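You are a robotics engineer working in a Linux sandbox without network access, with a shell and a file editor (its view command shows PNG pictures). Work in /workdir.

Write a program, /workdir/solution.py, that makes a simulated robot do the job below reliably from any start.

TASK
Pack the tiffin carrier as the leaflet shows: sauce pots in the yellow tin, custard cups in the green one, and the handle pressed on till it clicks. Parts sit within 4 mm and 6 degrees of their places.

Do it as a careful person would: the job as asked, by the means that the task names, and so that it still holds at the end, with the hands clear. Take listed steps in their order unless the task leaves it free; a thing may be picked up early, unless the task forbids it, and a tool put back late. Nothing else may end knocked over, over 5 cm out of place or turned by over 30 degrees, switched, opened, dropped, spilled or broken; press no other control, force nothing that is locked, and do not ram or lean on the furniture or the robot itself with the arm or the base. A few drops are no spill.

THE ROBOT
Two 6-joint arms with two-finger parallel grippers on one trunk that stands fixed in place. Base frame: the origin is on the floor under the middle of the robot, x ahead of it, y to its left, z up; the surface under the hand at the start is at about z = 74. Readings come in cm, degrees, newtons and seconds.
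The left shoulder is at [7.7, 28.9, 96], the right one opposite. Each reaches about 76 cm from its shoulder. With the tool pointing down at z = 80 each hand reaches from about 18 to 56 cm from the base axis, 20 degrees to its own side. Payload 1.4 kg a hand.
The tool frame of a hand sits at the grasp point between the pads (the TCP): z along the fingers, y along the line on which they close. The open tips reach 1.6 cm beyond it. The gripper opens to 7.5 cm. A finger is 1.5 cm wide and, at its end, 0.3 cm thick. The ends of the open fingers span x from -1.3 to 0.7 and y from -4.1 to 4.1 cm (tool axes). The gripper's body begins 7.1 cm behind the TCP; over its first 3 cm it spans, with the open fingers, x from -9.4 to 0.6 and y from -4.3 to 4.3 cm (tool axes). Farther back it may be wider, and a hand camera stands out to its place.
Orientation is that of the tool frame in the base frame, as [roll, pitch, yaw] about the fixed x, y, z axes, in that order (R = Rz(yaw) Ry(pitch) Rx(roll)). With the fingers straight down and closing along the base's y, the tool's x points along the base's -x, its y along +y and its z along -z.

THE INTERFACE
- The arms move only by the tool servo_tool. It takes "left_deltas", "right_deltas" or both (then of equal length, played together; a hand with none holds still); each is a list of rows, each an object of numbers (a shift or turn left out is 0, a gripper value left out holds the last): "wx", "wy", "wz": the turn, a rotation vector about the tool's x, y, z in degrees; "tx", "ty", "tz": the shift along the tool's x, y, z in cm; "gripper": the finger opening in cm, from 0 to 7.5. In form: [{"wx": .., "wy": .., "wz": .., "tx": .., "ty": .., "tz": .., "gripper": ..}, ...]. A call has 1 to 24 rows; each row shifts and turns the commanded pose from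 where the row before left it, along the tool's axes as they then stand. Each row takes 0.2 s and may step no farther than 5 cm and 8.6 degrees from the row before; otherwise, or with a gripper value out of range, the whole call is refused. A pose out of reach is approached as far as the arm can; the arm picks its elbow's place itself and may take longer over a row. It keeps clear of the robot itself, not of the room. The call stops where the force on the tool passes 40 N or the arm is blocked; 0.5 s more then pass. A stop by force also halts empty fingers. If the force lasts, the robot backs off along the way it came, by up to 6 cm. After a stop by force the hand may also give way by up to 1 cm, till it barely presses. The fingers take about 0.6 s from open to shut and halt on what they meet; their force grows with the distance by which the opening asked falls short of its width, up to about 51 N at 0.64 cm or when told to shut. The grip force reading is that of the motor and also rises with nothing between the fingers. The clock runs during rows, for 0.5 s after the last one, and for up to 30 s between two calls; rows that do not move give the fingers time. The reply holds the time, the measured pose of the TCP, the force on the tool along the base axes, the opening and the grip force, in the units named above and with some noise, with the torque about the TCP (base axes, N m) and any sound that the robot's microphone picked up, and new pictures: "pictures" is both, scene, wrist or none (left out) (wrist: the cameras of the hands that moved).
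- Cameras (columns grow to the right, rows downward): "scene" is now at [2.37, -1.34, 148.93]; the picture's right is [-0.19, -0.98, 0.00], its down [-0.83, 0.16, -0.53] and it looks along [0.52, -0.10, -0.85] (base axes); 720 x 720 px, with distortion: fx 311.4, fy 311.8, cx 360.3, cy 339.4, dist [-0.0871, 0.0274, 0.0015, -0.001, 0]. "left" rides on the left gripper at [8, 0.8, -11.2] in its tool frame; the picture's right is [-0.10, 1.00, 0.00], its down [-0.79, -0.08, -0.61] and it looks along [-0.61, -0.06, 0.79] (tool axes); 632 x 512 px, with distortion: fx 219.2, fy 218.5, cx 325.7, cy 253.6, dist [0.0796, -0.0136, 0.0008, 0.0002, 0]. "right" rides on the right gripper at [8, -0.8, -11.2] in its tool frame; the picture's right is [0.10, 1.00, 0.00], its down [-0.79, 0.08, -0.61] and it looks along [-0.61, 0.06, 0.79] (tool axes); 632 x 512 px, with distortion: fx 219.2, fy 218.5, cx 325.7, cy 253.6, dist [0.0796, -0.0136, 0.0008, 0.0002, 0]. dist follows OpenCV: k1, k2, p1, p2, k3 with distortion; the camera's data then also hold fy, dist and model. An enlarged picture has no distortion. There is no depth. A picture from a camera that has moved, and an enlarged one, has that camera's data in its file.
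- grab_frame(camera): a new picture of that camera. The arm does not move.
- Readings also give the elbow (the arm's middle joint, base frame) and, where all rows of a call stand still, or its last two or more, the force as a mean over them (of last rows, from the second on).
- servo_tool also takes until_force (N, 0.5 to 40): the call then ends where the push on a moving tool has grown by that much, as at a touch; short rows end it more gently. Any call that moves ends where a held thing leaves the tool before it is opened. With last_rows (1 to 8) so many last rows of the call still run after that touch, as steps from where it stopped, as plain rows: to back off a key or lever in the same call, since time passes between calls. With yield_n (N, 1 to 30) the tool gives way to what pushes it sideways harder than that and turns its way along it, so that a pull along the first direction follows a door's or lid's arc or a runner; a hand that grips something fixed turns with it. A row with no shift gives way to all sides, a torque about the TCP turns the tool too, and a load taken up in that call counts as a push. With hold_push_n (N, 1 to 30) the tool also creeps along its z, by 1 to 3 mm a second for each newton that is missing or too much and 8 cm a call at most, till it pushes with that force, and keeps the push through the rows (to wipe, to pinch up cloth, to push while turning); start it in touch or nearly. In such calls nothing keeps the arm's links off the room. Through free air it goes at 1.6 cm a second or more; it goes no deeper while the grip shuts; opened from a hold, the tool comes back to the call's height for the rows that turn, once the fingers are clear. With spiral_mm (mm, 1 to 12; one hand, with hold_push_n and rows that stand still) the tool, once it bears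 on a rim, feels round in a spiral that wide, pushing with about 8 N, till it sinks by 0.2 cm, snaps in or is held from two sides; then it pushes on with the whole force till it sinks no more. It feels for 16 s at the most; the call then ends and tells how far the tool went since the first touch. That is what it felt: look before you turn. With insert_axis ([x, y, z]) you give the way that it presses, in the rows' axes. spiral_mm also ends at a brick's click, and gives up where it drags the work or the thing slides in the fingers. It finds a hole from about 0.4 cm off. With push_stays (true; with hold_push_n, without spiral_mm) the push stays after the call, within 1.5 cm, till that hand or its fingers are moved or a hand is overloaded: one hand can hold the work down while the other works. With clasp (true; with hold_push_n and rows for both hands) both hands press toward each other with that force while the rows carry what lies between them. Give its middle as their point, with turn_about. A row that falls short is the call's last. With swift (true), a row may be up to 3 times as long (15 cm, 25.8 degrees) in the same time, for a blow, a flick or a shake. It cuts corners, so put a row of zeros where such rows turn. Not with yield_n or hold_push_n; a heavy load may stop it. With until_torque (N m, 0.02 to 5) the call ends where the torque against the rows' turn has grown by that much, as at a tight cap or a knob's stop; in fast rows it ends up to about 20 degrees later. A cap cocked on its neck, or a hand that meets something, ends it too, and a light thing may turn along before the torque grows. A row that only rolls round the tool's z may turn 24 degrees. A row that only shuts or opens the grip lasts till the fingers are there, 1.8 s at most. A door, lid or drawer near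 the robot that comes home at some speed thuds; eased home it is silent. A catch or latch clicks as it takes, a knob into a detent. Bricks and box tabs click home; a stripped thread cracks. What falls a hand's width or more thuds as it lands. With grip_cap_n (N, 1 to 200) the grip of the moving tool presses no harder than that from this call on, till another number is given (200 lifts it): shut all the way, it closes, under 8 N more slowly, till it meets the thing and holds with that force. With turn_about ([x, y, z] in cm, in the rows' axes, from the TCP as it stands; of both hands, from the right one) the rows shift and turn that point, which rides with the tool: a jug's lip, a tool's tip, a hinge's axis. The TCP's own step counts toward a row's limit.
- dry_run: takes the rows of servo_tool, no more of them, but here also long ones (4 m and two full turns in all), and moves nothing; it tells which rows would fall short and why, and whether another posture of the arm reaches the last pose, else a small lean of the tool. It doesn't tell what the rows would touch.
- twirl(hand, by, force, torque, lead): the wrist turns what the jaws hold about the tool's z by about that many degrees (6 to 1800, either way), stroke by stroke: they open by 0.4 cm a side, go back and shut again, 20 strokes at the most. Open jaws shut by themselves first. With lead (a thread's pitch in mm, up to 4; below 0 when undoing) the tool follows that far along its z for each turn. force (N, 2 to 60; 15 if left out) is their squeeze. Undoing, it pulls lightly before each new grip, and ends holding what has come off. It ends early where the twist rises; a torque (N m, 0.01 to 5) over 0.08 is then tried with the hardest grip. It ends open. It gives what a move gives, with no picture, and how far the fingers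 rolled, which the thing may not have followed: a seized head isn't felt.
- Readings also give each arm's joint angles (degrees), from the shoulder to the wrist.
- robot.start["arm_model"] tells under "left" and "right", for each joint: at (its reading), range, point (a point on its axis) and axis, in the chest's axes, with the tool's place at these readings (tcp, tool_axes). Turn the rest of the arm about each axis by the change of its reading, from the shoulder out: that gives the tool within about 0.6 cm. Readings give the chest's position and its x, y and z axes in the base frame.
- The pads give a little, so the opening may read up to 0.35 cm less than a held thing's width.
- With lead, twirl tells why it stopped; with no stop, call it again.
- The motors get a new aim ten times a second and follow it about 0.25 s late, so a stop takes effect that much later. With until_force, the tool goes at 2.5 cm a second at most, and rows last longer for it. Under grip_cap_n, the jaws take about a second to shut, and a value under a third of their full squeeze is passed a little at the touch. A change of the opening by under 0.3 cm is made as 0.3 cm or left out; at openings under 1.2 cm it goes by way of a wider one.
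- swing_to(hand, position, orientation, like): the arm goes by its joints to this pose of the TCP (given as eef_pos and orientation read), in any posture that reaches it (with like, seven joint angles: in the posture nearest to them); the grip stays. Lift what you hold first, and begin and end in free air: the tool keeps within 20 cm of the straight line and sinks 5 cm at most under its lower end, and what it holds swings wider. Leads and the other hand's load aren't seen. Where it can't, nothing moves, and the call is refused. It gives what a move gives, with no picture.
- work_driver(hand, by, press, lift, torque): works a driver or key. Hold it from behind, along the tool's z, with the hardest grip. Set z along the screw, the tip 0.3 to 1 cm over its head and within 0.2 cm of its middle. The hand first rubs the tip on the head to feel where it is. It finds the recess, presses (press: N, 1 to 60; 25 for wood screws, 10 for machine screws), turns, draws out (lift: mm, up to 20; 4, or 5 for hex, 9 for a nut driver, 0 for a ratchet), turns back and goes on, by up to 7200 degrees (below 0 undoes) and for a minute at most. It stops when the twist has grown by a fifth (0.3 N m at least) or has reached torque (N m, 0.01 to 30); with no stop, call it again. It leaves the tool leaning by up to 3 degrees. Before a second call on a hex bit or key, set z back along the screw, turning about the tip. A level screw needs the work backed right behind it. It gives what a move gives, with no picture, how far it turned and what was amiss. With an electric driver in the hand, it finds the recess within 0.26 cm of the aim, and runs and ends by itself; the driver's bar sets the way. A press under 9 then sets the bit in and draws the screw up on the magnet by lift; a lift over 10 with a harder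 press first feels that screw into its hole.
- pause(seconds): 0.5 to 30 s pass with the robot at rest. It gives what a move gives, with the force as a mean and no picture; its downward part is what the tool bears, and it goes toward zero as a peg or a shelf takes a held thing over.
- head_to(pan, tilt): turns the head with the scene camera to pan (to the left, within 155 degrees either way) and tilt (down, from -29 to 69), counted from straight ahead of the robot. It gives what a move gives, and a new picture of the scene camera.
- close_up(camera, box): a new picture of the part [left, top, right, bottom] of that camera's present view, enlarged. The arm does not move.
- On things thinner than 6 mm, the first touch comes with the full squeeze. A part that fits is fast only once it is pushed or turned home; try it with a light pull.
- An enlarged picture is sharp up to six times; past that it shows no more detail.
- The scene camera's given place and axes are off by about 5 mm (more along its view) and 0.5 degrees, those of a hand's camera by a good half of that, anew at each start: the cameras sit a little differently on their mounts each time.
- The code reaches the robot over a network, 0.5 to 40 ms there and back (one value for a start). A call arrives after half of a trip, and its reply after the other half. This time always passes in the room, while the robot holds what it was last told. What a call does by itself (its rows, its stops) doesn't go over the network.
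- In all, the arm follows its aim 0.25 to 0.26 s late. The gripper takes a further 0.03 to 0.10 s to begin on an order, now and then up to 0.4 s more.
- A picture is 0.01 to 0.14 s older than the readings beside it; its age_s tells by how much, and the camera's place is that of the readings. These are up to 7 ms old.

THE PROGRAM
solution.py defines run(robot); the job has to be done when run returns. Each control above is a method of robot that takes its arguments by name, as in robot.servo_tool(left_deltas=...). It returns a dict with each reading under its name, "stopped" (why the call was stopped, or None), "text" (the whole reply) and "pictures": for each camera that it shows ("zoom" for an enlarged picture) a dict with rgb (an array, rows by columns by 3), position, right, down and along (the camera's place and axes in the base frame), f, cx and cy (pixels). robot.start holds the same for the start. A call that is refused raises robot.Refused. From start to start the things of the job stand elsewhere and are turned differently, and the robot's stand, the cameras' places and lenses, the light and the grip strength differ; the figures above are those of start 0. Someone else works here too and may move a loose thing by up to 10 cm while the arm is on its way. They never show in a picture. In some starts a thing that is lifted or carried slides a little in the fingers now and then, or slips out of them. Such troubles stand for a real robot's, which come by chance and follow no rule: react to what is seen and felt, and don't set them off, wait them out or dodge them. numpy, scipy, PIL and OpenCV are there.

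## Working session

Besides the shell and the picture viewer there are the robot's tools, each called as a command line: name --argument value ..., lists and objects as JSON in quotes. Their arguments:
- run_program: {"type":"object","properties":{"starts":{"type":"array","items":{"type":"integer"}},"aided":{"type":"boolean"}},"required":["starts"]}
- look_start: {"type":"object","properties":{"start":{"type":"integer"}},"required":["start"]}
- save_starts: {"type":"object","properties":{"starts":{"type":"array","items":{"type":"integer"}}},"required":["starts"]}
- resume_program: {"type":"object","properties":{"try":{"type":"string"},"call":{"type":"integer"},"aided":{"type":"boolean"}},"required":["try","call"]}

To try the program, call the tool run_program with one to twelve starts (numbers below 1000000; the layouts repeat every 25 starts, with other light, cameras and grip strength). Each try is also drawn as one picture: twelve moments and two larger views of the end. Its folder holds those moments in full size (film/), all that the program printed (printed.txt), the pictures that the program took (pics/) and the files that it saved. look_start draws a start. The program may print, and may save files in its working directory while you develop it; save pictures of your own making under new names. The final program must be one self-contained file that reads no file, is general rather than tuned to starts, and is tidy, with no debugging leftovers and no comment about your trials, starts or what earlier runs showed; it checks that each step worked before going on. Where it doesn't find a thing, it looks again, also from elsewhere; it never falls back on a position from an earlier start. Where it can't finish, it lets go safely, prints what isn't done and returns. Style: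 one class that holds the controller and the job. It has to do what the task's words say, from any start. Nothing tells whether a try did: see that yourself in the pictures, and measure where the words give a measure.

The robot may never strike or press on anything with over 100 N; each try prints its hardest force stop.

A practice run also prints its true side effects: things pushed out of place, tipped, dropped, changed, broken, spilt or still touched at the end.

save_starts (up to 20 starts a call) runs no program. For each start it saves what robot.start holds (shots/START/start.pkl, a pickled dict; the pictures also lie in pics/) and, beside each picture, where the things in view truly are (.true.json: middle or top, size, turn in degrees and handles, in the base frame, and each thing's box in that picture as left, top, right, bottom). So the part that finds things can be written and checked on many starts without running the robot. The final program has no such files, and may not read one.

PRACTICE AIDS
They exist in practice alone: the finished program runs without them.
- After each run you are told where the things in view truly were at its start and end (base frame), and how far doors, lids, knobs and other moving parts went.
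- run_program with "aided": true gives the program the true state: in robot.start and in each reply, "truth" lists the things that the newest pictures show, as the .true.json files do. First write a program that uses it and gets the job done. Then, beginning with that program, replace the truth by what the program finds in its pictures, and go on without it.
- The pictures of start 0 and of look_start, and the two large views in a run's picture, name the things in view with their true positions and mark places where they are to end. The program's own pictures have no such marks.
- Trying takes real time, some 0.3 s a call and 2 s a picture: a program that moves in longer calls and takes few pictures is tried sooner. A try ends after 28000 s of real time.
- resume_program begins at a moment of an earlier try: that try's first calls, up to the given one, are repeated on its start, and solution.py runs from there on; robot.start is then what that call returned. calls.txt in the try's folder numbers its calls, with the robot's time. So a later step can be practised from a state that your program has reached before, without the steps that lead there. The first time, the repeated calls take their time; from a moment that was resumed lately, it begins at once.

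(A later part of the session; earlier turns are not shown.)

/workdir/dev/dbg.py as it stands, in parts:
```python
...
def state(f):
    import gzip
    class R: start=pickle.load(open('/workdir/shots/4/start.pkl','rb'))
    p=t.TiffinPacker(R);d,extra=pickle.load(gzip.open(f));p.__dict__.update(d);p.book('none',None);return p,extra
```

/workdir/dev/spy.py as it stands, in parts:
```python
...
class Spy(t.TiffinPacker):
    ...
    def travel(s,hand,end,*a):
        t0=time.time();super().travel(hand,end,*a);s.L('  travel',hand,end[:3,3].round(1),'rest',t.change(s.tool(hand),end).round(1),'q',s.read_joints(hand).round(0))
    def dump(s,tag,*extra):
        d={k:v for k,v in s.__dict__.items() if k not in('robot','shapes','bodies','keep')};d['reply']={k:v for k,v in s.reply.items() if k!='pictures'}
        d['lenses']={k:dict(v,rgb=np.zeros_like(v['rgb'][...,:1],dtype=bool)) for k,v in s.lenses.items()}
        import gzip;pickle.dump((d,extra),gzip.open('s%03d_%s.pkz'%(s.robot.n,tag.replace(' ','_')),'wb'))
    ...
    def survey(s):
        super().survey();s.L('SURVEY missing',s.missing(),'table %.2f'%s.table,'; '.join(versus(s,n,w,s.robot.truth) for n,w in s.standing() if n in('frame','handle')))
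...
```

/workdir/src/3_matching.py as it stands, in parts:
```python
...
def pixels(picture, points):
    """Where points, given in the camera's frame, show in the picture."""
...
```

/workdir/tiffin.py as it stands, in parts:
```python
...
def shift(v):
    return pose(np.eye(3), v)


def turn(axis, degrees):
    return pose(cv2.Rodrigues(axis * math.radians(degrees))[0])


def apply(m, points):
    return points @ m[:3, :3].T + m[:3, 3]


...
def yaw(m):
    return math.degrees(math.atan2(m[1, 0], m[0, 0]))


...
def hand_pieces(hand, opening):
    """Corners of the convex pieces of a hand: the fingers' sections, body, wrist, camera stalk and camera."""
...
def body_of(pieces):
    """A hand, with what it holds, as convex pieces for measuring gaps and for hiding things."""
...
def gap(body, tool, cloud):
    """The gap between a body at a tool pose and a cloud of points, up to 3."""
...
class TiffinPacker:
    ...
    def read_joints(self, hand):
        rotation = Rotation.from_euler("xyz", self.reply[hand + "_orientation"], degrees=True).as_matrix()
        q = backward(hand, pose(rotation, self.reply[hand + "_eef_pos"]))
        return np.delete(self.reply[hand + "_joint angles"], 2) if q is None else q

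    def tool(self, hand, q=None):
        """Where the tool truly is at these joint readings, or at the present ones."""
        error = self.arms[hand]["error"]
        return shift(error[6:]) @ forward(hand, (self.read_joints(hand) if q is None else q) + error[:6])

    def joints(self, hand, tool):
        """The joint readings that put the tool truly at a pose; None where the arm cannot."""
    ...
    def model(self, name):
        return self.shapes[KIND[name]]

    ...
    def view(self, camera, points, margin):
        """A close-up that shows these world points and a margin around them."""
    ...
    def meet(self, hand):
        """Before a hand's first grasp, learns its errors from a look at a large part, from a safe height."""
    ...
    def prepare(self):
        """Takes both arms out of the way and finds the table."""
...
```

```bash
cd /workdir; cat dev/spy.py dev/wrapper.py dev/resume.py dev/dbg.py; cat solution.py; ls dev
```

```text
"""Debug wrapper: logs what the packer does, compares with the truth, keeps overlays."""
from dbg import *
import traceback, os
class Rob:
    def __init__(s,robot): s.robot=robot;s.start=robot.start;s.Refused=robot.Refused;s.truth=robot.start.get('truth',[]);s.n=0
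    def __getattr__(s,k):
        f=getattr(s.robot,k)
        def g(**kw):
            r=f(**kw);s.n+=1
            if r.get('truth'): s.truth=r['truth']
            for l in r['text'].split('\n'):
                if any(w in l.lower() for w in('sound','click','thud','hear','out of reach')): LOG('   TEXT',l[:200])
            return r
        return g
F=[None]
def LOG(*a):
    if F[0] is None: F[0]=open('log.txt','w')
    print(*a,file=F[0],flush=True)
def rel(name,truth):
    f=[x for x in truth if x['name']=='carrier frame']
    if not f: return ''
    F=np.linalg.inv(t.shift([*f[0]['centre'][:2],74])@t.turn(t.Z,f[0]['yaw']))
    return [(t.apply(F,np.array(x['centre'])).round(2).tolist(),x['tilt']) for x in truth if x['name']==TRUE.get(name,name) and np.linalg.norm(t.apply(F,np.array(x['centre']))[:2])<8]
class Spy(t.TiffinPacker):
    def __init__(s,robot):
        super().__init__(Rob(robot));s.k=0;s.keep=[]
    def L(s,*a): LOG('%3d %5.0fs'%(s.robot.n,s.reply['clock']),*a)
    def match(s,view,name,guess,spread,radius,tries=20):
        o=super().match(view,name,guess,spread,radius,tries)
        if getattr(s,'quiet',None) is not None: s.quiet.append((t.lean(o[0]),float(o[1])));return o
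        if tries<20 and view['image'].shape[1]>900: return o
        s.note(view,name,guess,o)
        if o[1]<.55:
            import gzip;lite=lambda m:{k:v for k,v in m.items() if k in('solids','bowls','centre','size')}
            pickle.dump((dict(image=cv2.imencode('.png',view['image'].round().astype(np.uint8))[1],**{k:view[k] for k in('camera','f','cx','cy')}),name,s.model(name),guess,spread,radius,[(lite(m),p) for m,p in s.blockers(name)],o),gzip.open('m%03d.pkz'%s.k,'wb',1))
        return o
    def note(s,view,name,guess,o):
        s.k+=1;cam='scene' if view['camera'][2,3]>140 else 'hand'
        s.L('  fit#%d %s %s q%.2f d'%(s.k,cam,name,o[1]),t.change(guess,o[0],s.model(name)['centre']).round(2),versus(s,name,o[0],s.robot.truth)[len(name):] if cam=='scene' else '')
        bl=s.blockers(name)
        cv2.imwrite('f%03d.jpg'%s.k,overlay(view,[(s.model(name),o[0],bl,(255,0,255))])[...,::-1])
        if name.split()[-1] in getattr(s,'KEEP',()): pickle.dump((dict(image=cv2.imencode('.png',view['image'].round().astype(np.uint8))[1],**{k:view[k] for k in('camera','f','cx','cy')}),name,guess,o,[(None,p) for m,p in bl],s.robot.truth),open('f%03d.pkl'%s.k,'wb'))
    def misses(s,slot):
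        o=super().misses(slot);s.L('  MISS',o[0].round(2),o[1].round(2),'z %.1f'%slot[2,3]);return o
    def find_small(s,view,top,name):
        s.quiet=[];super().find_small(view,top,name);qs,s.quiet=s.quiet,None
        if name in s.places:
            w=s.places[name];s.k+=1;c=t.apply(w,s.model(name)['centre']);g=min([x for x in s.robot.truth if x['name']==TRUE[name]],key=lambda x:np.linalg.norm(c-x['centre']),default=None)
            s.L('SMALL#%d'%s.k,name,c.round(1),'lean %.0f'%t.lean(w),'best q by stance',[max([round(q,2) for l,q in qs if a<=l<b],default=0) for a,b in((0,40),(40,140),(140,181))],'true',g and (g['centre'],g['tilt']))
            u,v=t.pixels(view,t.apply(t.inv(view['camera']),c[None]))[0].astype(int);im=overlay(view,[(s.model(name),w,s.blockers(name),(255,0,255))],4)
            cv2.imwrite('f%03d.jpg'%s.k,im[max(4*v-180,0):4*v+180,max(4*u-180,0):4*u+180,::-1])
    def report(s,e): s.L('TROUBLE',e);s.dump('trouble')
    def follow(s,hand,path,**o):
        a=s.arms[hand];b=(a['aim'].copy(),a['way'].copy(),s.read_joints(hand))
        try: super().follow(hand,path,**o)
        finally: s.keep.append((s.robot.n,hand,s.held and s.held['name'],len(path),b,np.array(path),(a['aim'].copy(),a['way'].copy(),s.read_joints(hand))))
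    def learn(s,hand,*a):
        super().learn(hand,*a);s.L('     err',hand[0],s.arms[hand]['error'].round(1))
    def settle(s,hand,end,tol,*a):
        n=s.robot.n;b=t.change(s.tool(hand),end);super().settle(hand,end,tol,*a);s.L('  settle',s.robot.n-n,'from',b.round(2),'to',t.change(s.tool(hand),end).round(2),'fr',s.arms[hand]['friction'].round(1))
    def go_straight(s,hand,end,step=1.0,**o):
        super().go_straight(hand,end,step,**o)
        if step!=1.5: s.L('  straight rest',t.change(s.tool(hand),end).round(2),'open',s.reply[hand+'_opening'],'grip',s.reply[hand+'_finger_force'])
    def travel(s,hand,end,*a):
        t0=time.time();super().travel(hand,end,*a);s.L('  travel',hand,end[:3,3].round(1),'rest',t.change(s.tool(hand),end).round(1),'q',s.read_joints(hand).round(0))
    def dump(s,tag,*extra):
        d={k:v for k,v in s.__dict__.items() if k not in('robot','shapes','bodies','keep')};d['reply']={k:v for k,v in s.reply.items() if k!='pictures'}
        d['lenses']={k:dict(v,rgb=np.zeros_like(v['rgb'][...,:1],dtype=bool)) for k,v in s.lenses.items()}
        import gzip;pickle.dump((d,extra),gzip.open('s%03d_%s.pkz'%(s.robot.n,tag.replace(' ','_')),'wb'))
    def plan(s,name,goals):
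        s.dump(name,name,goals);t0=time.process_time();o=super().plan(name,goals);tool=o[2]['place']@o[1]['tool']
        s.L('PLAN',name,o[0],'grasp',o[1]['tool'][:3,3].round(1),'lean %.0f'%(180-t.lean(tool)),'direct' if o[3] is goals else 'relay',o[3][0][:3,3].round(1),'yaw %.0f'%t.yaw(o[3][0]),'cost %.1f %.1fs'%(o[2]['cost'],time.process_time()-t0));return o
    def survey(s):
        super().survey();s.L('SURVEY missing',s.missing(),'table %.2f'%s.table,'; '.join(versus(s,n,w,s.robot.truth) for n,w in s.standing() if n in('frame','handle')))
    def find_in_frame(s,view,name):
        o=super().find_in_frame(view,name);s.lean=None if o is None else t.lean(s.packed[name]);return o
    def verify(s,view,name):
        super().verify(view,name)
        s.L('PACKED' if name in s.packed else 'NOT PACKED',name,t.change(np.eye(4),s.packed[name] if name in s.packed else t.inv(s.places['frame'])@s.places.get(name,s.places['frame']))[:3].round(2),'lean %.1f'%s.lean,'true',rel(name,s.robot.truth))
    def aim(s,hand,aims,**o):
        super().aim(hand,aims,**o)
        if getattr(s,'pressing',0): s.L('  push',s.tool(hand)[:3,3].round(2),'lead',(s.arms[hand]['aim']-s.read_joints(hand)).round(1),'F',s.reply[hand+'_contact_force'],s.reply[hand+'_wrist_torque'])
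    def press(s):
        s.dump('press');s.L('PRESS');s.pressing=1
        try: super().press()
        finally: s.pressing=0
    def search(s,name): s.L('SEARCH',name);s.dump('search');super().search(name)
def run(robot,cls=Spy):
    p=cls(robot)
    try: p.run()
    except Exception: LOG(traceback.format_exc());print(traceback.format_exc()[-300:])
    pickle.dump(p.keep,open('moves.pkl','wb'));print('packed',len(p.packed))
import sys; sys.path.insert(0,'/workdir/dev')
from spy import *
"""Resume harness: Spy with the state of an earlier try."""
from spy import *
import gzip
def load(robot,f,cls=Spy):
    class R:
        start=pickle.load(open('/workdir/shots/4/start.pkl','rb'));Refused=robot.Refused
    p=cls(R);d,extra=pickle.load(gzip.open(f));p.__dict__.update(d)
    p.robot=Rob(robot);p.robot.n=int(os.path.basename(f)[1:4]);p.k=0
    p.reply=dict(p.reply,**{k:v for k,v in robot.start.items()})
    p.book('handle',p.packed.get('handle'))if 'handle' not in p.places else (lambda h:(p.book('handle',None),p.places.__setitem__('handle',h)))(p.places['handle'])
    return p
def go(robot,f,fn,cls=Spy):
    p=load(robot,f,cls)
    try: fn(p)
    except Exception: LOG(traceback.format_exc());print(traceback.format_exc()[-400:])
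    pickle.dump(p.keep,open('moves.pkl','wb'))
import sys,pickle,time; sys.path.insert(0,'/workdir'); sys.path.insert(0,'/workdir/dev')
import tiffin as t, numpy as np, cv2
from vis import sheet
np.set_printoptions(precision=2,suppress=True,linewidth=200)
TRUE={'frame':'carrier frame','first pot':'sauce pot','second pot':'sauce pot','first cup':'custard cup','second cup':'custard cup','lid':'cream lid','handle':'carrier handle'}
def overlay(view,items,scale=1.0):
    im=cv2.resize(view['image'].clip(0,255).astype(np.uint8),None,fx=scale,fy=scale,interpolation=cv2.INTER_AREA if scale<1 else cv2.INTER_CUBIC)
    for model,place,bl,col in items:
        _,uv,_,_=t.outline(view,model,place,bl)
        for p in (uv+.5)*scale-.5: cv2.circle(im,(int(p[0]*8),int(p[1]*8)),7,col,-1,cv2.LINE_AA,3)
    return im
def versus(p,name,place,truth):
    c=t.apply(place,p.model(name)['centre']);g=[x for x in truth if x['name']==TRUE.get(name,name)]
    if not g: return '%s %s -'%(name,c.round(1))
    g=min(g,key=lambda x:np.linalg.norm(c-x['centre']))
    return '%s %s'%(name,(c-g['centre']).round(1))+(' %.0f'%((t.yaw(place)-g['yaw']+90)%180-90) if len(p.model(name)['turns'])==2 else '')
import json
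def loadpic(f):
    d=json.load(open(f[:-4]+'.json'));d['rgb']=cv2.imread(f)[...,::-1].copy();return d

def state(f):
    import gzip
    class R: start=pickle.load(open('/workdir/shots/4/start.pkl','rb'))
    p=t.TiffinPacker(R);d,extra=pickle.load(gzip.open(f));p.__dict__.update(d);p.book('none',None);return p,extra
import sys; sys.path.insert(0,'/workdir/dev')
from spy import *
__pycache__
base.py
bundle.py
c1.py
c2.py
c3.py
c4.py
d1.py
d3.py
dbg.py
ed.py
h1.py
h2.py
id1.py
id2.py
k1.py
k2.py
k3.py
k4.py
kin0.py
l1.py
m1.py
m2.py
q1.py
q2.py
q3.py
q4.py
resume.py
s1.py
spy.py
t1.py
t2.py
t3.py
t4.py
t5.py
tiptest.py
v1.py
v2.py
v3.py
vis.py
w1.py
w2.py
wrapper.py
```

```bash
cd /workdir; ./sm 029 30; ls runs/029_start29/*.pkz | grep -v "/m" | xargs -n1 basename | tr '\n' ' '; grep -n "PLAN" runs/029_start29/log.txt | cut -c1-170
```

```text
== runs/029_start29 24 plans 1248  1384s Not done: handle
225   257s NOT PACKED first pot [-2.36 -0.2   5.99] lean 0.7 true [([-2.24, -0.02, 7.4], 0)]
511   584s TROUBLE the handle lies too askew in the fingers to be put in its place
522   600s TROUBLE no grasp brings the handle to its place
602   678s TROUBLE the handle does not go onto the rods
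775   836s TROUBLE the handle does not go onto the rods
964  1011s TROUBLE the handle does not go onto the rods
1037  1103s TROUBLE the handle is not in the carrier
1142  1195s TROUBLE the handle does not go onto the rods
1158  1225s TROUBLE the handle is not where it was
1175  1254s TROUBLE the fingers do not come to rest around the handle
1191  1283s TROUBLE the right arm was stopped: stopped in row 6 (right hand): the arm was blocked (forearm on something outside); the commanded pose i
1210  1314s TROUBLE the right arm was stopped: stopped in row 3 (right hand): the arm was blocked (forearm on something outside); the commanded pose i
1226  1342s TROUBLE the right arm was stopped: stopped in row 5 (right hand): the arm was blocked (forearm on something outside); the commanded pose i
1245  1373s TROUBLE the right arm was stopped: stopped in row 4 (right hand): the arm was blocked (forearm on something outside); the commanded pose i
== runs/029_start33 15 plans 607   744s  The tiffin carrier is packed.
142   168s TROUBLE the right arm was stopped: stopped in row 6 (right hand): the held thing left the tool; the commanded pose is now the measured one
533   644s TROUBLE the right arm was stopped: stopped in row 6 (right hand): the held thing left the tool; the commanded pose is now the measured one
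   TEXT heard: snap
== runs/029_start4 14 plans 559   681s  The tiffin carrier is packed.
232   277s TROUBLE the left arm was stopped: stopped in row 7 (left hand): the held thing left the tool; the commanded pose is now the measured one
365   448s TROUBLE the right arm was stopped: stopped in row 9 (right hand): the held thing left the tool; the commanded pose is now the measured one
   TEXT heard: snap
== runs/029_start54 13 plans 610   703s  The tiffin carrier is packed.
494   577s TROUBLE the handle is not where it was
   TEXT heard: snap
== runs/029_start56 15 plans  
 27    27s TROUBLE the frame is not where it was
519   642s TROUBLE no grasp brings the handle to its place
522   642s TROUBLE no grasp brings the handle to its place
571   703s TROUBLE the handle is not in the carrier
574   703s SEARCH handle
Traceback (most recent call last):
ValueError: attempt to get argmax of an empty sequence
== runs/029_start62 12 plans 541   656s  The tiffin carrier is packed.
   TEXT heard: snap
s020_frame.pkz s046_blue_tin.pkz s101_yellow_tin.pkz s1037_trouble.pkz s1040_handle.pkz s1142_trouble.pkz s1156_handle.pkz s1158_trouble.pkz s1162_handle.pkz s1175_trouble.pkz s1180_handle.pkz s1191_trouble.pkz s1196_handle.pkz s1210_trouble.pkz s1216_handle.pkz s1226_trouble.pkz s1231_handle.pkz s1245_trouble.pkz s143_first_pot.pkz s167_first_pot.pkz s225_first_pot.pkz s260_second_pot.pkz s289_second_pot.pkz s342_green_tin.pkz s380_first_cup.pkz s419_second_cup.pkz s453_lid.pkz s499_handle.pkz s511_trouble.pkz s522_handle.pkz s522_trouble.pkz s525_handle.pkz s602_trouble.pkz s617_handle.pkz s775_trouble.pkz s791_handle.pkz s964_trouble.pkz s981_handle.pkz 15: 20     8s PLAN frame right grasp [ 6.8 -0.4 14.2] lean 16 direct [ 45.5 -10.7  74.6] yaw 116 cost 0.0 0.1s
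38: 46    48s PLAN blue tin left grasp [ 0.1 -5.4  5.3] lean 40 direct [ 45.7 -10.9  75.4] yaw -64 cost 1.0 0.1s
106:101   106s PLAN yellow tin right grasp [-0.  -0.4  3.2] lean 16 direct [ 45.7 -11.   79.8] yaw -64 cost 1.0 0.2s
154:143   155s PLAN first pot left grasp [-0.4  0.   3.2] lean 16 relay [31.5 -2.  74.6] yaw 0 cost 0.6 2.1s
176:167   195s PLAN first pot right grasp [-0.3  0.   3.1] lean 8 direct [44.6 -8.6 80.5] yaw -64 cost 0.1 1.9s
241:225   257s PLAN first pot right grasp [-0.3  0.   3.1] lean 8 direct [44.6 -8.6 80.5] yaw -64 cost 7.1 1.7s
281:260   296s PLAN second pot left grasp [-0.2  0.   3. ] lean 0 relay [31.5 -2.  74.6] yaw 0 cost 0.1 1.7s
305:289   339s PLAN second pot right grasp [-0.3  0.   3.1] lean 8 direct [ 46.9 -13.4  80.5] yaw -64 cost 0.1 1.5s
361:342   399s PLAN green tin right grasp [-0.  -0.4  3.2] lean 16 direct [ 45.7 -11.   84.3] yaw -64 cost 0.0 0.2s
408:380   442s PLAN first cup right grasp [-0.   0.   2.9] lean 8 direct [44.5 -8.5 85. ] yaw -64 cost 0.1 1.4s
452:419   486s PLAN second cup right grasp [-0.   0.   2.9] lean 8 direct [44.5 -8.5 85. ] yaw -64 cost 0.1 0.8s
501:453   520s PLAN lid right grasp [-0.6  0.   3.3] lean 35 direct [ 45.6 -10.9  88.7] yaw -64 cost 0.8 0.5s
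556:499   569s PLAN handle right grasp [-0.4  1.1  5.1] lean 21 direct [ 45.7 -11.   91. ] yaw -64 cost 3.7 0.2s
586:525   600s PLAN handle right grasp [-0.2  1.   5.1] lean 17 direct [ 45.7 -11.   91. ] yaw -64 cost 2.3 0.2s
711:617   704s PLAN handle right grasp [-0.2  0.9  5.3] lean 27 direct [ 45.7 -11.1  91. ] yaw -67 cost 2.4 0.2s
869:791   862s PLAN handle right grasp [-0.2  1.   5.1] lean 16 direct [ 45.9 -11.   91. ] yaw -67 cost 2.1 1.9s
1059:981  1038s PLAN handle right grasp [-0.4  1.1  5.1] lean 22 direct [ 46. -11.  91.] yaw -66 cost 2.6 2.9s
1130:1040  1103s PLAN handle right grasp [-0.2 -1.   5.1] lean 17 direct [ 46.1 -11.   91. ] yaw -66 cost 1.1 0.3s
1259:1156  1218s PLAN handle right grasp [-0.2 -1.   5.1] lean 16 direct [ 46.2 -11.   91. ] yaw -66 cost 1.8 0.5s
1268:1162  1230s PLAN handle right grasp [-0.2  1.   5.1] lean 15 direct [ 46.2 -11.   91. ] yaw -66 cost 4.6 3.2s
1285:1180  1264s PLAN handle right grasp [-0.2 -1.   5.1] lean 15 direct [ 46.2 -10.8  91. ] yaw -68 cost 5.2 2.6s
1298:1196  1290s PLAN handle right grasp [-0.2  1.   5.1] lean 15 direct [ 46.2 -11.   91. ] yaw -65 cost 4.4 2.9s
1314:1216  1325s PLAN handle right grasp [-0.2 -1.   5.1] lean 15 direct [ 46.2 -10.8  91. ] yaw -67 cost 4.2 2.8s
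1327:1231  1350s PLAN handle right grasp [-0.2  1.   5.1] lean 15 direct [ 46.2 -10.8  91. ] yaw -66 cost 4.0 2.7s
```

```bash
cd /workdir; ls runs/029_start29 | grep -v "^[fms][0-9]"; ls runs/029_start29/film
```

```text
calls.txt
film
film.png
log.txt
moves.pkl
pics
printed.txt
solution.py
00_0s.png
01_48s.png
02_84s.png
03_136s.png
04_219s.png
05_339s.png
06_475s.png
07_660s.png
08_814s.png
09_1008s.png
10_1185s.png
11_1384s.png
```

View /workdir/runs/029_start29/film/11_1384s.png

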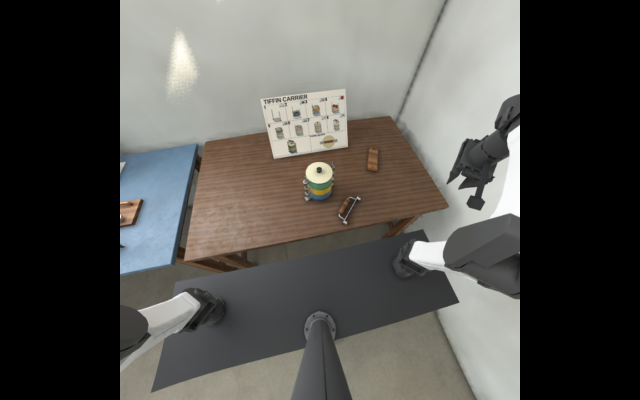

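```bash
cd /workdir; ./ctx 029_start29 499 605
```

```text
499 569s fit#228 scene frame q0.69 d [-0.04 0. 0. -0.03 -0.03 -0.17] [-0.7 0. 0.6] -0
499 569s fit#229 scene lid q0.82 d [-0. 0.01 0.01 -0. -0.06 -0.01] [-0.8 0.1 0.6]
499 569s PACKED lid [-0.09 -0.08 14.12] lean 0.1 true [([0.0, 0.0, 15.7], 0)]
499 569s PLAN handle right grasp [-0.4 1.1 5.1] lean 21 direct [45.7 -11. 91. ] yaw -64 cost 3.7 0.2s
502 577s travel right [58.3 -38.3 82.4] rest [0.2 0.6 0.2 -0.1 -0. -0. ] q [-12. 55. 62. 42. 91. 34.]
503 577s fit#230 hand handle q0.68 d [0.43 0.07 -0.39 1.36 -1.87 0.75] 
504 578s settle 1 from [0.51 0.61 -2.13 0.18 -0.6 0.52] to [0.11 0.03 -0.03 -0.07 -0.32 -0. ]
505 578s fit#231 hand handle q0.68 d [0.17 0.04 -0.13 1. -1.47 0.14] 
506 580s straight rest [-0.19 0.02 -0.3 0.24 0.47 0.26] open 3.2 grip 0.0
507 580s fit#232 hand handle q0.69 d [0.09 -0.01 -0.1 0.85 -1.2 0.02] 
508 581s settle 1 from [-0.17 0.02 -0.77 0.5 0.16 0.22] to [0.06 -0.12 0.01 0.18 -0.39 0.09]
510 584s straight rest [0.46 -0.11 0.61 -0.19 -0.82 0.06] open 1.87 grip 52.9
511 584s fit#233 hand handle q0.69 d [0.17 0.03 -0.21 1.25 -1.89 0.15] 
511 584s TROUBLE the handle lies too askew in the fingers to be put in its place
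512 584s fit#234 hand handle q0.67 d [-0.03 -0.01 0.06 0.33 0.8 0.52] 
513 589s travel right [39.1 -33.2 79.9] rest [-0.3 -0.1 -0.4 0.4 0.2 -0.5] q [-13. 20. 129. 9. 83. 35.]
514 589s fit#235 hand handle q0.65 d [-0.08 -0.04 0.11 -0.3 0.08 -0.11] 
515 591s settle 1 from [-0.27 -0.07 -2.57 0.43 0.17 -0.45] to [-0.03 -0.03 -0.11 0.06 -0.02 -0.27]
516 592s straight rest [-0.07 0.08 0. -0.27 0.09 0.28] open 1.87 grip 52.8
518 595s straight rest [-0.35 0.07 -0.37 0.22 0.69 0.1 ] open 3.16 grip 0.1
519 600s travel right [20. -44.5 107.9] rest [0.2 -0.2 -0.1 0.3 0.1 -0.4] q [-45. -15. 94. 82. 90. -0.]
521 600s SURVEY missing [] table 74.56 frame [-0.7 0. 0.6] -0; handle [-0.8 0.1 0.7] -0
522 600s fit#236 scene frame q0.68 d [-0.02 -0.01 0. -0.03 -0.03 -0.08] [-0.7 0. 0.6] -0
522 600s fit#237 scene lid q0.82 d [-0. 0.01 0.01 -0. -0.06 -0.01] [-0.8 0.1 0.6]
522 600s PACKED lid [-0.09 -0.08 14.12] lean 0.1 true [([0.0, 0.0, 15.7], 0)]
522 600s TROUBLE no grasp brings the handle to its place
524 600s SURVEY missing [] table 74.56 frame [-0.7 0. 0.6] -0; handle [-0.8 0.1 0.7] -0
525 600s fit#238 scene frame q0.69 d [-0.02 -0.01 0. -0.03 -0.03 -0.07] [-0.7 0. 0.6] -0
525 600s fit#239 scene lid q0.82 d [-0. 0.01 0.01 -0.01 -0.06 -0.01] [-0.8 0.1 0.6]
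525 600s PACKED lid [-0.09 -0.08 14.12] lean 0.1 true [([0.0, 0.0, 15.7], 0)]
525 600s PLAN handle right grasp [-0.2 1. 5.1] lean 17 direct [45.7 -11. 91. ] yaw -64 cost 2.3 0.2s
526 608s travel right [40.1 -33.4 80.8] rest [-0.2 0.2 0.1 0.1 0.3 0.4] q [-18. 30. 113. 27. 73. 30.]
527 608s fit#240 hand handle q0.71 d [-0.68 0.15 0.06 0.62 0.61 0.34] 
528 610s settle 1 from [-0.71 0.35 -1.97 0.44 1.06 0.62] to [0.18 -0.02 0.1 -0.15 -0.1 -0.18]
529 610s fit#241 hand handle q0.71 d [-0.03 0.01 0.04 0.31 -0.44 0.19] 
530 611s straight rest [-0.08 0.01 -0.05 -0.02 0.15 -0.09] open 3.16 grip 0.0
531 611s fit#242 hand handle q0.64 d [0.04 0.04 0.06 0.14 -0.19 -0.01] 
532 613s settle 1 from [-0.04 0.05 -0.41 0.03 0.07 -0.07] to [0.08 -0.13 -0.11 -0.17 -0.26 0.34]
534 616s straight rest [-0.04 -0.05 -0.26 0.07 0.22 0. ] open 1.87 grip 52.7
535 616s fit#243 hand handle q0.62 d [0.13 -0. 0.03 0.57 -0.87 0.09] 
538 628s travel right [44.9 -11.8 98.6] rest [-0. -0.2 0.4 1.3 -1.4 0.1] q [33. -1. 144. -34. 95. -87.]
539 628s fit#244 scene frame q0.71 d [-0.01 0.01 0. -0.02 -0.01 0.22] [-0.7 0. 0.6] 0
540 628s fit#245 hand handle q0.75 d [-0.01 0. 0.07 1.62 -1.36 0.84] 
541 628s fit#246 hand frame q0.73 d [0.01 -0.43 -0.07 -0.28 0.16 -1.81] 
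541 628s fit#247 scene handle q0.72 d [-0.13 -0.09 -0.14 0.38 0.51 0.89] [-0.9 -0. 0.4] 0
541 628s MISS [-0.02 -0.62 0.39] [0.47 -0.37 0.31] z 18.9
543 632s settle 2 from [0.24 -0.4 0.37 -0.72 0.54 -2.44] to [0.01 0.15 -0.06 -1.59 1.49 -0.12]
544 632s fit#248 scene frame q0.73 d [0.01 0. 0. -0.01 -0.01 0.02] [-0.7 0. 0.6] 0
545 632s fit#249 hand handle q0.71 d [0. -0. -0.01 0.11 -0.04 0.11] 
546 632s fit#250 hand frame q0.74 d [0.04 0.1 0.16 0.43 -0.65 0.02] 
546 632s fit#251 scene handle q0.74 d [-0.08 0.06 0.21 0.92 0.15 0.89] [-0.9 0.1 0.7] 0
546 632s MISS [-0.16 0.05 0.11] [-0.12 0.06 -0.05] z 18.9
547 632s fit#252 scene frame q0.72 d [-0.01 0. 0. -0.02 -0.01 -0.01] [-0.7 0. 0.6] 0
548 632s fit#253 hand handle q0.71 d [0. -0.01 -0. 0.08 -0.03 0.1 ] 
549 632s fit#254 hand frame q0.75 d [0.03 0.02 0.04 0.21 -0.28 0.12] 
549 632s fit#255 scene handle q0.75 d [-0.17 0.04 0.24 1.09 0. 0.81] [-0.9 0.1 0.8] 0
549 632s MISS [-0.17 0.05 -0.68] [-0.13 0.07 -0.84] z 18.1
553 639s settle 4 from [-0.06 0.17 -0.72 -1.29 1. -0.17] to [-0.04 0.02 0.08 -0.49 0.27 -0.39]
554 639s fit#256 scene frame q0.73 d [0. 0. 0. -0.01 -0.01 0.04] [-0.7 0. 0.6] 0
555 639s fit#257 hand handle q0.71 d [0.01 0.01 -0. 0.07 0.08 0.14] 
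556 639s fit#258 hand frame q0.73 d [-0. 0.07 0. 0.15 -0.23 0.07] 
556 639s fit#259 scene handle q0.77 d [-0.11 0. 0.21 0.84 -0.19 0.66] [-0.9 0.1 0.7] 0
556 639s MISS [-0.1 0.01 0.11] [-0.04 0.04 0.04] z 18.1
557 642s straight rest [-0.35 -0.11 -1.22 -1.44 1.86 0.32] open 1.87 grip 52.9
558 643s straight rest [-0.17 -0.12 -0.44 -0.7 0.78 0.13] open 1.87 grip 53.5
559 643s fit#260 scene frame q0.72 d [-0.01 0. 0. -0. -0.01 0.02] [-0.7 0. 0.6] 0
560 643s fit#261 hand handle q0.74 d [0.02 0.01 -0.01 0.15 -0.06 0.17] 
561 643s fit#262 hand frame q0.73 d [-0.04 0.01 -0.03 0.13 -0.03 0.09] 
561 643s fit#263 scene handle q0.76 d [-0.04 -0.02 0.09 0.72 -0.19 0.5 ] [-0.8 0. 0.6] 0
561 643s MISS [-0.74 -0.36 -0.44] [-0.84 -0.41 -0.6 ] z 16.5
562 646s straight rest [0.4 0.12 1.04 0.64 -1.36 -0.43] open 1.9 grip 53.3
563 646s fit#264 scene frame q0.66 d [-0.03 -0.09 0. -0.01 0.01 -0.88] [-0.7 0.1 0.6] 0
564 646s fit#265 hand handle q0.72 d [0.02 0. -0. 0.22 -0.29 0.13] 
565 646s fit#266 hand frame q0.60 d [0.15 0.04 0.1 0.08 0.6 -0.1 ] 
565 646s fit#267 scene handle q0.74 d [-0.02 0.04 0.12 0.95 -0.17 0.5 ] [-0.9 0. 0.6] 1
565 646s MISS [-0.27 -0.37 0.27] [-0.08 -0.27 0.12] z 18.1
571 653s settle 6 from [-0.07 -0.19 0.23 -1.34 1.32 -0.95] to [0.17 -0.09 0.11 -0.9 0.64 -0.86]
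572 653s fit#268 scene frame q0.65 d [0. 0. 0. -0. 0.02 -0. ] [-0.7 0.1 0.6] 0
573 653s fit#269 hand handle q0.69 d [0.01 -0.01 0. 0.21 -0.34 0.08] 
574 653s fit#270 hand frame q0.62 d [0. 0.06 -0.03 -0.07 0.59 0.09] 
574 653s fit#271 scene handle q0.73 d [-0.07 0.04 0.21 1.12 -0.26 0.5 ] [-1. 0.1 0.8] 1
574 653s MISS [0.03 -0.19 0.11] [0.2 -0.11 -0. ] z 18.1
579 660s settle 5 from [0.17 -0.06 0.08 -0.91 0.74 -0.81] to [0. 0.04 0.04 -0.31 0.9 -0.43]
580 660s fit#272 scene frame q0.66 d [0. -0. 0. -0.01 0.02 -0.01] [-0.7 0.1 0.6] 0
581 660s fit#273 hand handle q0.75 d [0.04 0.04 -0.02 0.21 -0.18 0.3 ] 
582 660s fit#274 hand frame q0.63 d [0.08 -0.07 0. -0.16 0.39 0.02] 
582 660s fit#275 scene handle q0.72 d [-0.02 0.05 0.11 1.1 -0.15 0.5 ] [-0.9 0. 0.7] 0
582 660s MISS [-0.08 -0.1 0.03] [0.02 -0.05 0.04] z 18.1
583 663s straight rest [-0.34 -0.12 -1.22 -1.2 1.75 0.3 ] open 1.9 grip 53.1
584 664s straight rest [-0.1 -0.12 -0.19 -0.39 0.37 0.01] open 1.9 grip 53.3
585 664s fit#276 scene frame q0.60 d [0.22 0.1 0. 0. 0. 1.86] [-0.5 0.1 0.6] 2
586 664s fit#277 hand handle q0.73 d [0.05 0.04 -0.03 0.3 -0.24 0.36] 
587 664s fit#278 hand frame q0.62 d [-0.32 -0.04 -0.07 -0.05 0.72 -1.91] 
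587 664s fit#279 scene handle q0.75 d [-0. -0.05 -0.11 0.81 0.2 -0.08] [-0.8 0. 0.6] 0
587 664s MISS [-0.43 -0.19 -0.34] [-0.78 -0.36 -0.42] z 16.5
588 668s straight rest [0.42 0.26 0.95 0.71 -1.32 -0.13] open 1.9 grip 53.1
589 668s fit#280 scene frame q0.66 d [-0.24 -0.2 0. 0.01 0.01 -2.99] [-0.7 0. 0.6] 0
590 668s fit#281 hand handle q0.77 d [0.07 0.07 -0.05 0.34 -0.18 0.62] 
591 668s fit#282 hand frame q0.56 d [0.28 0.04 0.23 0.15 0.07 0.91] 
591 668s fit#283 scene handle q0.69 d [0.09 0.02 0.11 0.85 0.07 0.21] [-0.9 0.1 0.6] 1
591 668s MISS [-0.26 -0.19 0.28] [-0.01 -0.07 0.2 ] z 18.1
593 671s settle 2 from [-0.07 -0.04 0.26 -0.8 0.88 -1.17] to [0.03 0.03 -0.02 -0.32 0.89 0.21]
594 671s fit#284 scene frame q0.64 d [0.02 0. 0. 0.01 0.01 0.02] [-0.6 0.1 0.6] 0
595 671s fit#285 hand handle q0.76 d [0.06 0.06 -0.04 0.38 -0.17 0.64] 
596 671s fit#286 hand frame q0.57 d [0. 0.01 0. 0.02 0.63 0.07] 
596 671s fit#287 scene handle q0.72 d [-0.01 -0.03 0.1 0.71 0.15 -0.25] [-0.9 0. 0.6] 0
596 671s MISS [-0.12 -0.04 -0.03] [-0.07 -0.02 -0.07] z 18.1
597 674s straight rest [-0.35 -0.09 -1.08 -1.14 1.86 0.14] open 1.9 grip 53.0
598 676s straight rest [-0.21 -0.04 -1.16 -1.25 1.97 0.45] open 1.9 grip 52.8
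599 676s fit#288 scene frame q0.42 d [0.58 0.19 0. -0.01 0. 0.39] [-0.6 0. 0.3] 2
601 676s fit#289 hand frame q0.53 d [0.36 0.17 0.13 -0.68 3.63 -0.85] 
601 676s fit#290 scene handle q0.68 d [0.42 0.1 0.43 0.82 0.24 -0.62] [-0.9 0.1 0.8] 0
601 676s MISS [-0.66 -0.22 -1.23] [-0.76 -0.27 -1.34] z 16.5
602 678s straight rest [0.44 0.12 1.28 1.42 -2.12 -0.05] open 1.9 grip 53.0
602 678s TROUBLE the handle does not go onto the rods
603 680s straight rest [0.04 0.01 0.83 0.81 -1.18 -0.12] open 1.9 grip 53.2
604 680s fit#291 hand handle q0.72 d [0.05 -0.05 -0.02 0.46 0.31 0.77] 
```

```bash
cd /workdir; ./ctx 029_start29 1142 1248 | grep -v "fit#.*scene\|PACKED" | cut -c1-170; sed -n '1189,1193p' runs/029_start29/calls.txt | cut -c1-300
```

```text
1142 1195s straight rest [0.29 0.05 1.52 0.77 -2.28 0.09] open 1.87 grip 52.6
1142 1195s TROUBLE the handle does not go onto the rods
1143 1197s straight rest [0.15 0.09 0.37 0.22 -0.78 -0. ] open 1.87 grip 53.2
1146 1206s travel right [38.5 -24.3 79.8] rest [-0.7 -0.2 -0.1 -0.4 2. -0.2] q [9. 40. 94. 54. 100. 54.]
1147 1206s fit#525 hand handle q0.67 d [-0.01 0.02 0.03 0.72 -0.07 -0.03] 
1149 1209s settle 2 from [-0.7 -0.16 -2.31 -0.37 1.98 -0.22] to [0.06 -0.02 0.14 -0.24 -0.29 -0.05]
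1150 1210s straight rest [-0.09 0.08 -0.19 -0.31 0.21 0.14] open 1.87 grip 52.7
1152 1213s straight rest [0.48 0.02 0.23 0.14 -0.99 0.02] open 3.16 grip 0.0
1153 1218s travel right [20.9 -45.4 107.8] rest [0. -0.1 -0.6 1. 0.7 -0.6] q [-45. -15. 93. 82. 90. -0.]
1155 1218s SURVEY missing [] table 74.56 frame [-0.6 0.1 0.6] 0; handle [-0.8 0.2 0.8] -0
1156 1218s PLAN handle right grasp [-0.2 -1. 5.1] lean 16 direct [46.2 -11. 91. ] yaw -66 cost 1.8 0.5s
1157 1225s travel right [38.8 -24.3 80.9] rest [0.1 0.2 -0.1 -0.2 0.3 0.6] q [8. 39. 93. 58. 100. 55.]
1158 1225s fit#528 hand handle q0.25 d [0.09 1.64 -0.34 -2.02 2.4 1.74] 
1158 1225s TROUBLE the handle is not where it was
1159 1230s travel right [20.9 -45.4 107.8] rest [-0.2 -0.2 -0.3 0.6 0.1 -0.5] q [-44. -14. 93. 82. 90. 0.]
1161 1230s SURVEY missing [] table 74.56 frame [-0.6 0.1 0.6] 0; handle [-0.9 0.1 0.8] -0
1162 1230s PLAN handle right grasp [-0.2 1. 5.1] lean 15 direct [46.2 -11. 91. ] yaw -66 cost 4.6 3.2s
1164 1244s travel right [36. -19.7 80.9] rest [-0. 0.2 -0.1 -0.4 -0.1 0.4] q [28. 30. 109. 54. 95. -108.]
1165 1244s fit#531 hand handle q0.63 d [-0.28 -0.09 -0.55 -1.52 3.24 -0.36] 
1166 1246s settle 1 from [-0.17 0.15 -2.58 -0.59 0.72 0.25] to [-0. 0.01 -0.03 -0. -0.12 0.26]
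1167 1246s fit#532 hand handle q0.60 d [-0.04 0.03 -0. -0.53 2.05 -0.52] 
1168 1247s straight rest [-0.65 -0.34 -1.1 -0.87 1.56 -0.08] open 3.16 grip 0.1
1169 1247s fit#533 hand handle q0.63 d [0.04 -0.1 -0.15 -0.79 0.85 -0.06] 
1175 1254s settle 6 from [-0.58 -0.41 -1.58 -1.01 1.59 -0.15] to [-0.64 -0.5 -0.61 -0.94 1.52 -0.35]
1175 1254s TROUBLE the fingers do not come to rest around the handle
1177 1264s travel right [20.6 -45.3 108.1] rest [1.1 -0.4 3.7 -9.1 -9.5 0.9] q [-46. -7. 97. 85. 90. -0.]
1179 1264s SURVEY missing [] table 74.56 frame [-0.7 -0. 0.6] 0; handle [-0.9 0.1 0.8] -0
1180 1264s PLAN handle right grasp [-0.2 -1. 5.1] lean 15 direct [46.2 -10.8 91. ] yaw -68 cost 5.2 2.6s
1182 1274s travel right [35.8 -19.5 80.9] rest [-0.1 -0. -0.2 -0.3 0.6 0.1] q [16. 37. 98. 57. 97. 60.]
1183 1274s fit#536 hand handle q0.68 d [-0.13 0.11 0.11 -1.66 2. -0.23] 
1189 1280s settle 6 from [-0.18 0.1 -2.11 -0.43 1.11 0.01] to [-0.78 -0.03 -0.39 -0.3 1.68 0.21]
1190 1280s fit#537 hand handle q0.70 d [-0.71 -0.15 -0.59 -1.32 2.62 0.11] 
1191 1283s TROUBLE the right arm was stopped: stopped in row 6 (right hand): the arm was blocked (forearm on something outside); the command
1193 1290s travel right [20.5 -45.5 108.5] rest [-0.1 -0.3 -1.2 1.7 -1.8 0.6] q [-42. -13. 90. 85. 93. 2.]
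1195 1290s SURVEY missing [] table 74.56 frame [-0.5 0. 0.6] 2; handle [-0.9 0.1 0.8] -0
1196 1290s PLAN handle right grasp [-0.2 1. 5.1] lean 15 direct [46.2 -11. 91. ] yaw -65 cost 4.4 2.9s
1198 1303s travel right [36. -19.7 80.9] rest [1. 1.6 0.3 -1.8 -2. 1.6] q [26. 31. 111. 54. 92. -109.]
1199 1303s fit#540 hand handle q0.68 d [0.62 0.23 0.39 -0.74 0.55 -0.2 ] 
1204 1308s settle 5 from [1.52 1.86 -1.35 -1.53 -2.62 1.42] to [-0.16 -0.14 0.02 -0.84 1.84 0.1 ]
1205 1308s fit#541 hand handle q0.67 d [0.03 -0.11 0.08 -1.16 1.42 -0.15] 
1206 1310s straight rest [-0.31 -0.2 -1.57 -0.68 1.04 -0.26] open 3.16 grip 0.1
1207 1310s fit#542 hand handle q0.68 d [0.04 -0.11 -0.14 -0.96 1.08 -0.04] 
1210 1314s TROUBLE the right arm was stopped: stopped in row 3 (right hand): the arm was blocked (forearm on something outside); the command
1213 1325s travel right [20.5 -45.5 108. ] rest [-0.6 -0.3 -0.6 1.4 1.4 -0.4] q [-43. -15. 94. 81. 90. 1.]
1215 1325s SURVEY missing [] table 74.56 frame [-0.6 0.2 0.6] 1; handle [-0.9 0.1 0.7] -0
1216 1325s PLAN handle right grasp [-0.2 -1. 5.1] lean 15 direct [46.2 -10.8 91. ] yaw -67 cost 4.2 2.8s
1217 1334s travel right [35.8 -19.5 80.9] rest [-0.3 0.7 0. -0.8 0. 1.5] q [15. 40. 95. 59. 97. 61.]
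1218 1334s fit#545 hand handle q0.66 d [0.06 0.12 0.11 -0.95 0.59 -0.14] 
1224 1341s settle 6 from [-0.23 0.83 -1.89 -0.89 -0.07 1.4 ] to [-0.93 0.12 -0.41 -0.51 1.92 1.41]
1225 1341s fit#546 hand handle q0.71 d [-0.89 0.32 -0.55 -0.76 1.71 0.79] 
1226 1342s TROUBLE the right arm was stopped: stopped in row 5 (right hand): the arm was blocked (forearm on something outside); the command
1228 1350s travel right [20.2 -45.8 108.4] rest [-0. -0.4 -0.9 1.2 -1.4 0.5] q [-42. -14. 92. 84. 93. 2.]
1230 1350s SURVEY missing [] table 74.56 frame [-0.6 0. 0.6] -0; handle [-0.9 0.1 0.8] -0
1231 1350s PLAN handle right grasp [-0.2 1. 5.1] lean 15 direct [46.2 -10.8 91. ] yaw -66 cost 4.0 2.7s
1233 1362s travel right [36. -19.7 80.9] rest [0.6 0.9 0.3 -2.3 -1.6 1.5] q [27. 33. 108. 56. 92. -108.]
1234 1362s fit#549 hand handle q0.65 d [0.8 -0.12 0.37 -0.1 0.51 -0.62] 
1240 1368s settle 6 from [1.31 0.79 -1.38 -1.98 -2.23 1.05] to [-0.43 -0.21 -0.15 -0.89 1.58 0.07]
1241 1368s fit#550 hand handle q0.66 d [-0.11 -0.04 -0.07 -0.58 0.63 0.16] 
1242 1370s straight rest [-0.55 -0.28 -1.35 -1.16 1.84 0.05] open 3.16 grip 0.1
1243 1370s fit#551 hand handle q0.71 d [-0.21 -0.12 -0.38 -0.64 0.84 0.23] 
1245 1373s TROUBLE the right arm was stopped: stopped in row 4 (right hand): the arm was blocked (forearm on something outside); the command
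1248 1384s travel right [20.2 -45.4 108.1] rest [-0.3 -0.3 -0.5 1.6 1.5 -0.2] q [-44. -16. 94. 81. 91. 1.]
1189 1280.5 s servo_tool
1190 1280.5 s close_up
1191 1282.6 s servo_tool
1192 1287.9 s servo_tool
1193 1289.8 s servo_tool
```

```bash
cd /workdir; cat > dev/g1.py <<'E'
from dbg import *
for f in ('s1191','s1210','s1226','s1245'):
    p,_=state('/workdir/runs/029_start29/%s_trouble.pkz'%f)
    q=p.read_joints('right');T=p.tool('right')
    print(f,q.round(0),T[:3,3].round(1),'x',T[:3,0].round(2),'z',T[:3,2].round(2),'frame',p.places['frame'][:3,3].round(1),'yaw %.0f'%t.yaw(p.places['frame']),'handle',p.places['handle'][:3,3].round(1))
    body=p.body('right',3.2);c=t.apply(p.places['frame'],p.model('frame')['cloud'])
    print('   gap',t.gap(body,T,c),[round(t.gap(t.body_of([pc]),T,c),1) for pc in t.hand_pieces('right',3.2)[-4:]],'wrist',t.apply(T,-t.TCP_FROM_WRIST).round(1),'elbow',p.reply['right_elbow'],'F',p.reply['right_contact_force'])
    loc=t.apply(t.inv(T),c);d=np.hypot(loc[:,0]+4.4,loc[:,1]);i=np.argsort(d+(loc[:,2]>-7)*100)[:3];print('   nearest in tool frame',loc[i].round(1).tolist())
    print(p.reply['stopped'])
E
python3 dev/g1.py
```

```text
s1191 [16. 39. 98. 48. 97. 61.] [ 39.3 -19.   79.7] x [-0.72  0.69 -0.09] z [-0.03 -0.16 -0.99] frame [ 46.2 -10.8  74.6] yaw -68 handle [ 32.5 -23.3  75.4]
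   gap -0.6407617091614628 [np.float64(-0.6), np.float64(0.5), 3.0, 3.0] wrist [ 42.9 -19.4  96.5] elbow [24.0, -24.91, 116.39] F [1.8, 0.4, 2.8]
   nearest in tool frame [[-2.2, 4.0, -10.3], [-2.6, 4.2, -10.3], [-1.9, 3.9, -10.4]]
stopped in row 6 (right hand): the arm was blocked (forearm on something outside); the commanded pose is now the measured one
s1210 [  29.   36.  108.   48.   95. -107.] [ 37.3 -18.7  78.7] x [ 0.73 -0.68  0.03] z [-0.11 -0.16 -0.98] frame [ 46.2 -11.   74.6] yaw -65 handle [ 32.5 -23.3  75.4]
   gap 0.004313125731092882 [np.float64(0.0), np.float64(1.4), np.float64(2.4), np.float64(2.2)] wrist [ 35.9 -13.   94.8] elbow [21.39, -21.49, 117.31] F [-1.5, -0.2, 3.3]
   nearest in tool frame [[-1.4, -4.7, -11.8], [-1.7, -5.0, -11.9], [-1.0, -4.5, -11.8]]
stopped in row 3 (right hand): the arm was blocked (forearm on something outside); the commanded pose is now the measured one
s1226 [15. 41. 95. 53. 98. 61.] [ 38.9 -19.7  80.2] x [-0.71  0.71 -0.07] z [-0.06 -0.16 -0.98] frame [ 46.2 -10.8  74.6] yaw -67 handle [ 32.5 -23.3  75.4]
   gap 0.05840988856695439 [np.float64(0.1), np.float64(1.5), 3.0, 3.0] wrist [ 43.1 -20.2  96.9] elbow [24.5, -24.9, 116.01] F [-0.3, -2.0, 3.1]
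   nearest in tool frame [[-1.8, 4.9, -9.9], [-2.1, 5.1, -9.9], [-1.4, 4.7, -9.9]]
stopped in row 5 (right hand): the arm was blocked (forearm on something outside); the commanded pose is now the measured one
s1245 [  29.   37.  105.   47.   95. -107.] [ 38.7 -18.1  79. ] x [ 0.73 -0.68  0.05] z [-0.06 -0.14 -0.99] frame [ 46.2 -10.8  74.6] yaw -66 handle [ 32.5 -23.3  75.4]
   gap -0.5994415177736934 [np.float64(-0.6), np.float64(0.6), np.float64(1.7), np.float64(2.0)] wrist [ 36.5 -12.7  95.2] elbow [21.79, -21.21, 117.0] F [-1.3, -1.1, 3.9]
   nearest in tool frame [[-1.8, -4.1, -11.4], [-1.5, -3.9, -11.4], [-2.2, -4.3, -11.5]]
stopped in row 4 (right hand): the arm was blocked (forearm on something outside); the commanded pose is now the measured one
```

```bash
cd /workdir; cat > solution.py <<'E'
import sys; sys.path.insert(0,'/workdir/dev')
from spy import *
def run(robot):
    p=Spy(robot);p.prepare();p.survey();p.meet('right');out=[]
    for heading,tilt in ((90,80),(0,80),(45,0)):
      for roll in (0,90):
        T=t.shift([36,-8,112])@t.turn(t.Z,heading)@t.turn(t.Y,180-tilt)@t.turn(t.Z,roll)
        if p.joints('right',T) is None: T=T@t.turn(t.Z,180)
        if p.joints('right',T) is None: print('no',heading,tilt,roll);continue
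        try: p.travel('right',T)
        except RuntimeError as e: print(e);continue
        T=p.tool('right');pcs=t.hand_pieces('right',p.reply['right_opening'])
        v=p.view('scene',t.apply(T,np.vstack(pcs)),2.0);im=v['image'].clip(0,255).astype(np.uint8).copy()
        im=(255*(im/255.)**.5).astype(np.uint8)
        for pc in pcs:
            uv=t.pixels(v,t.apply(t.inv(v['camera'])@T,pc));cv2.polylines(im,[cv2.convexHull(uv.astype(np.int32))],True,(255,0,255),1)
        cv2.imwrite('hand%d.png'%len(out),im[...,::-1]);out.append((v,T))
    pickle.dump(out,open('hands.pkl','wb'))
E
```

```text
(no output)
```

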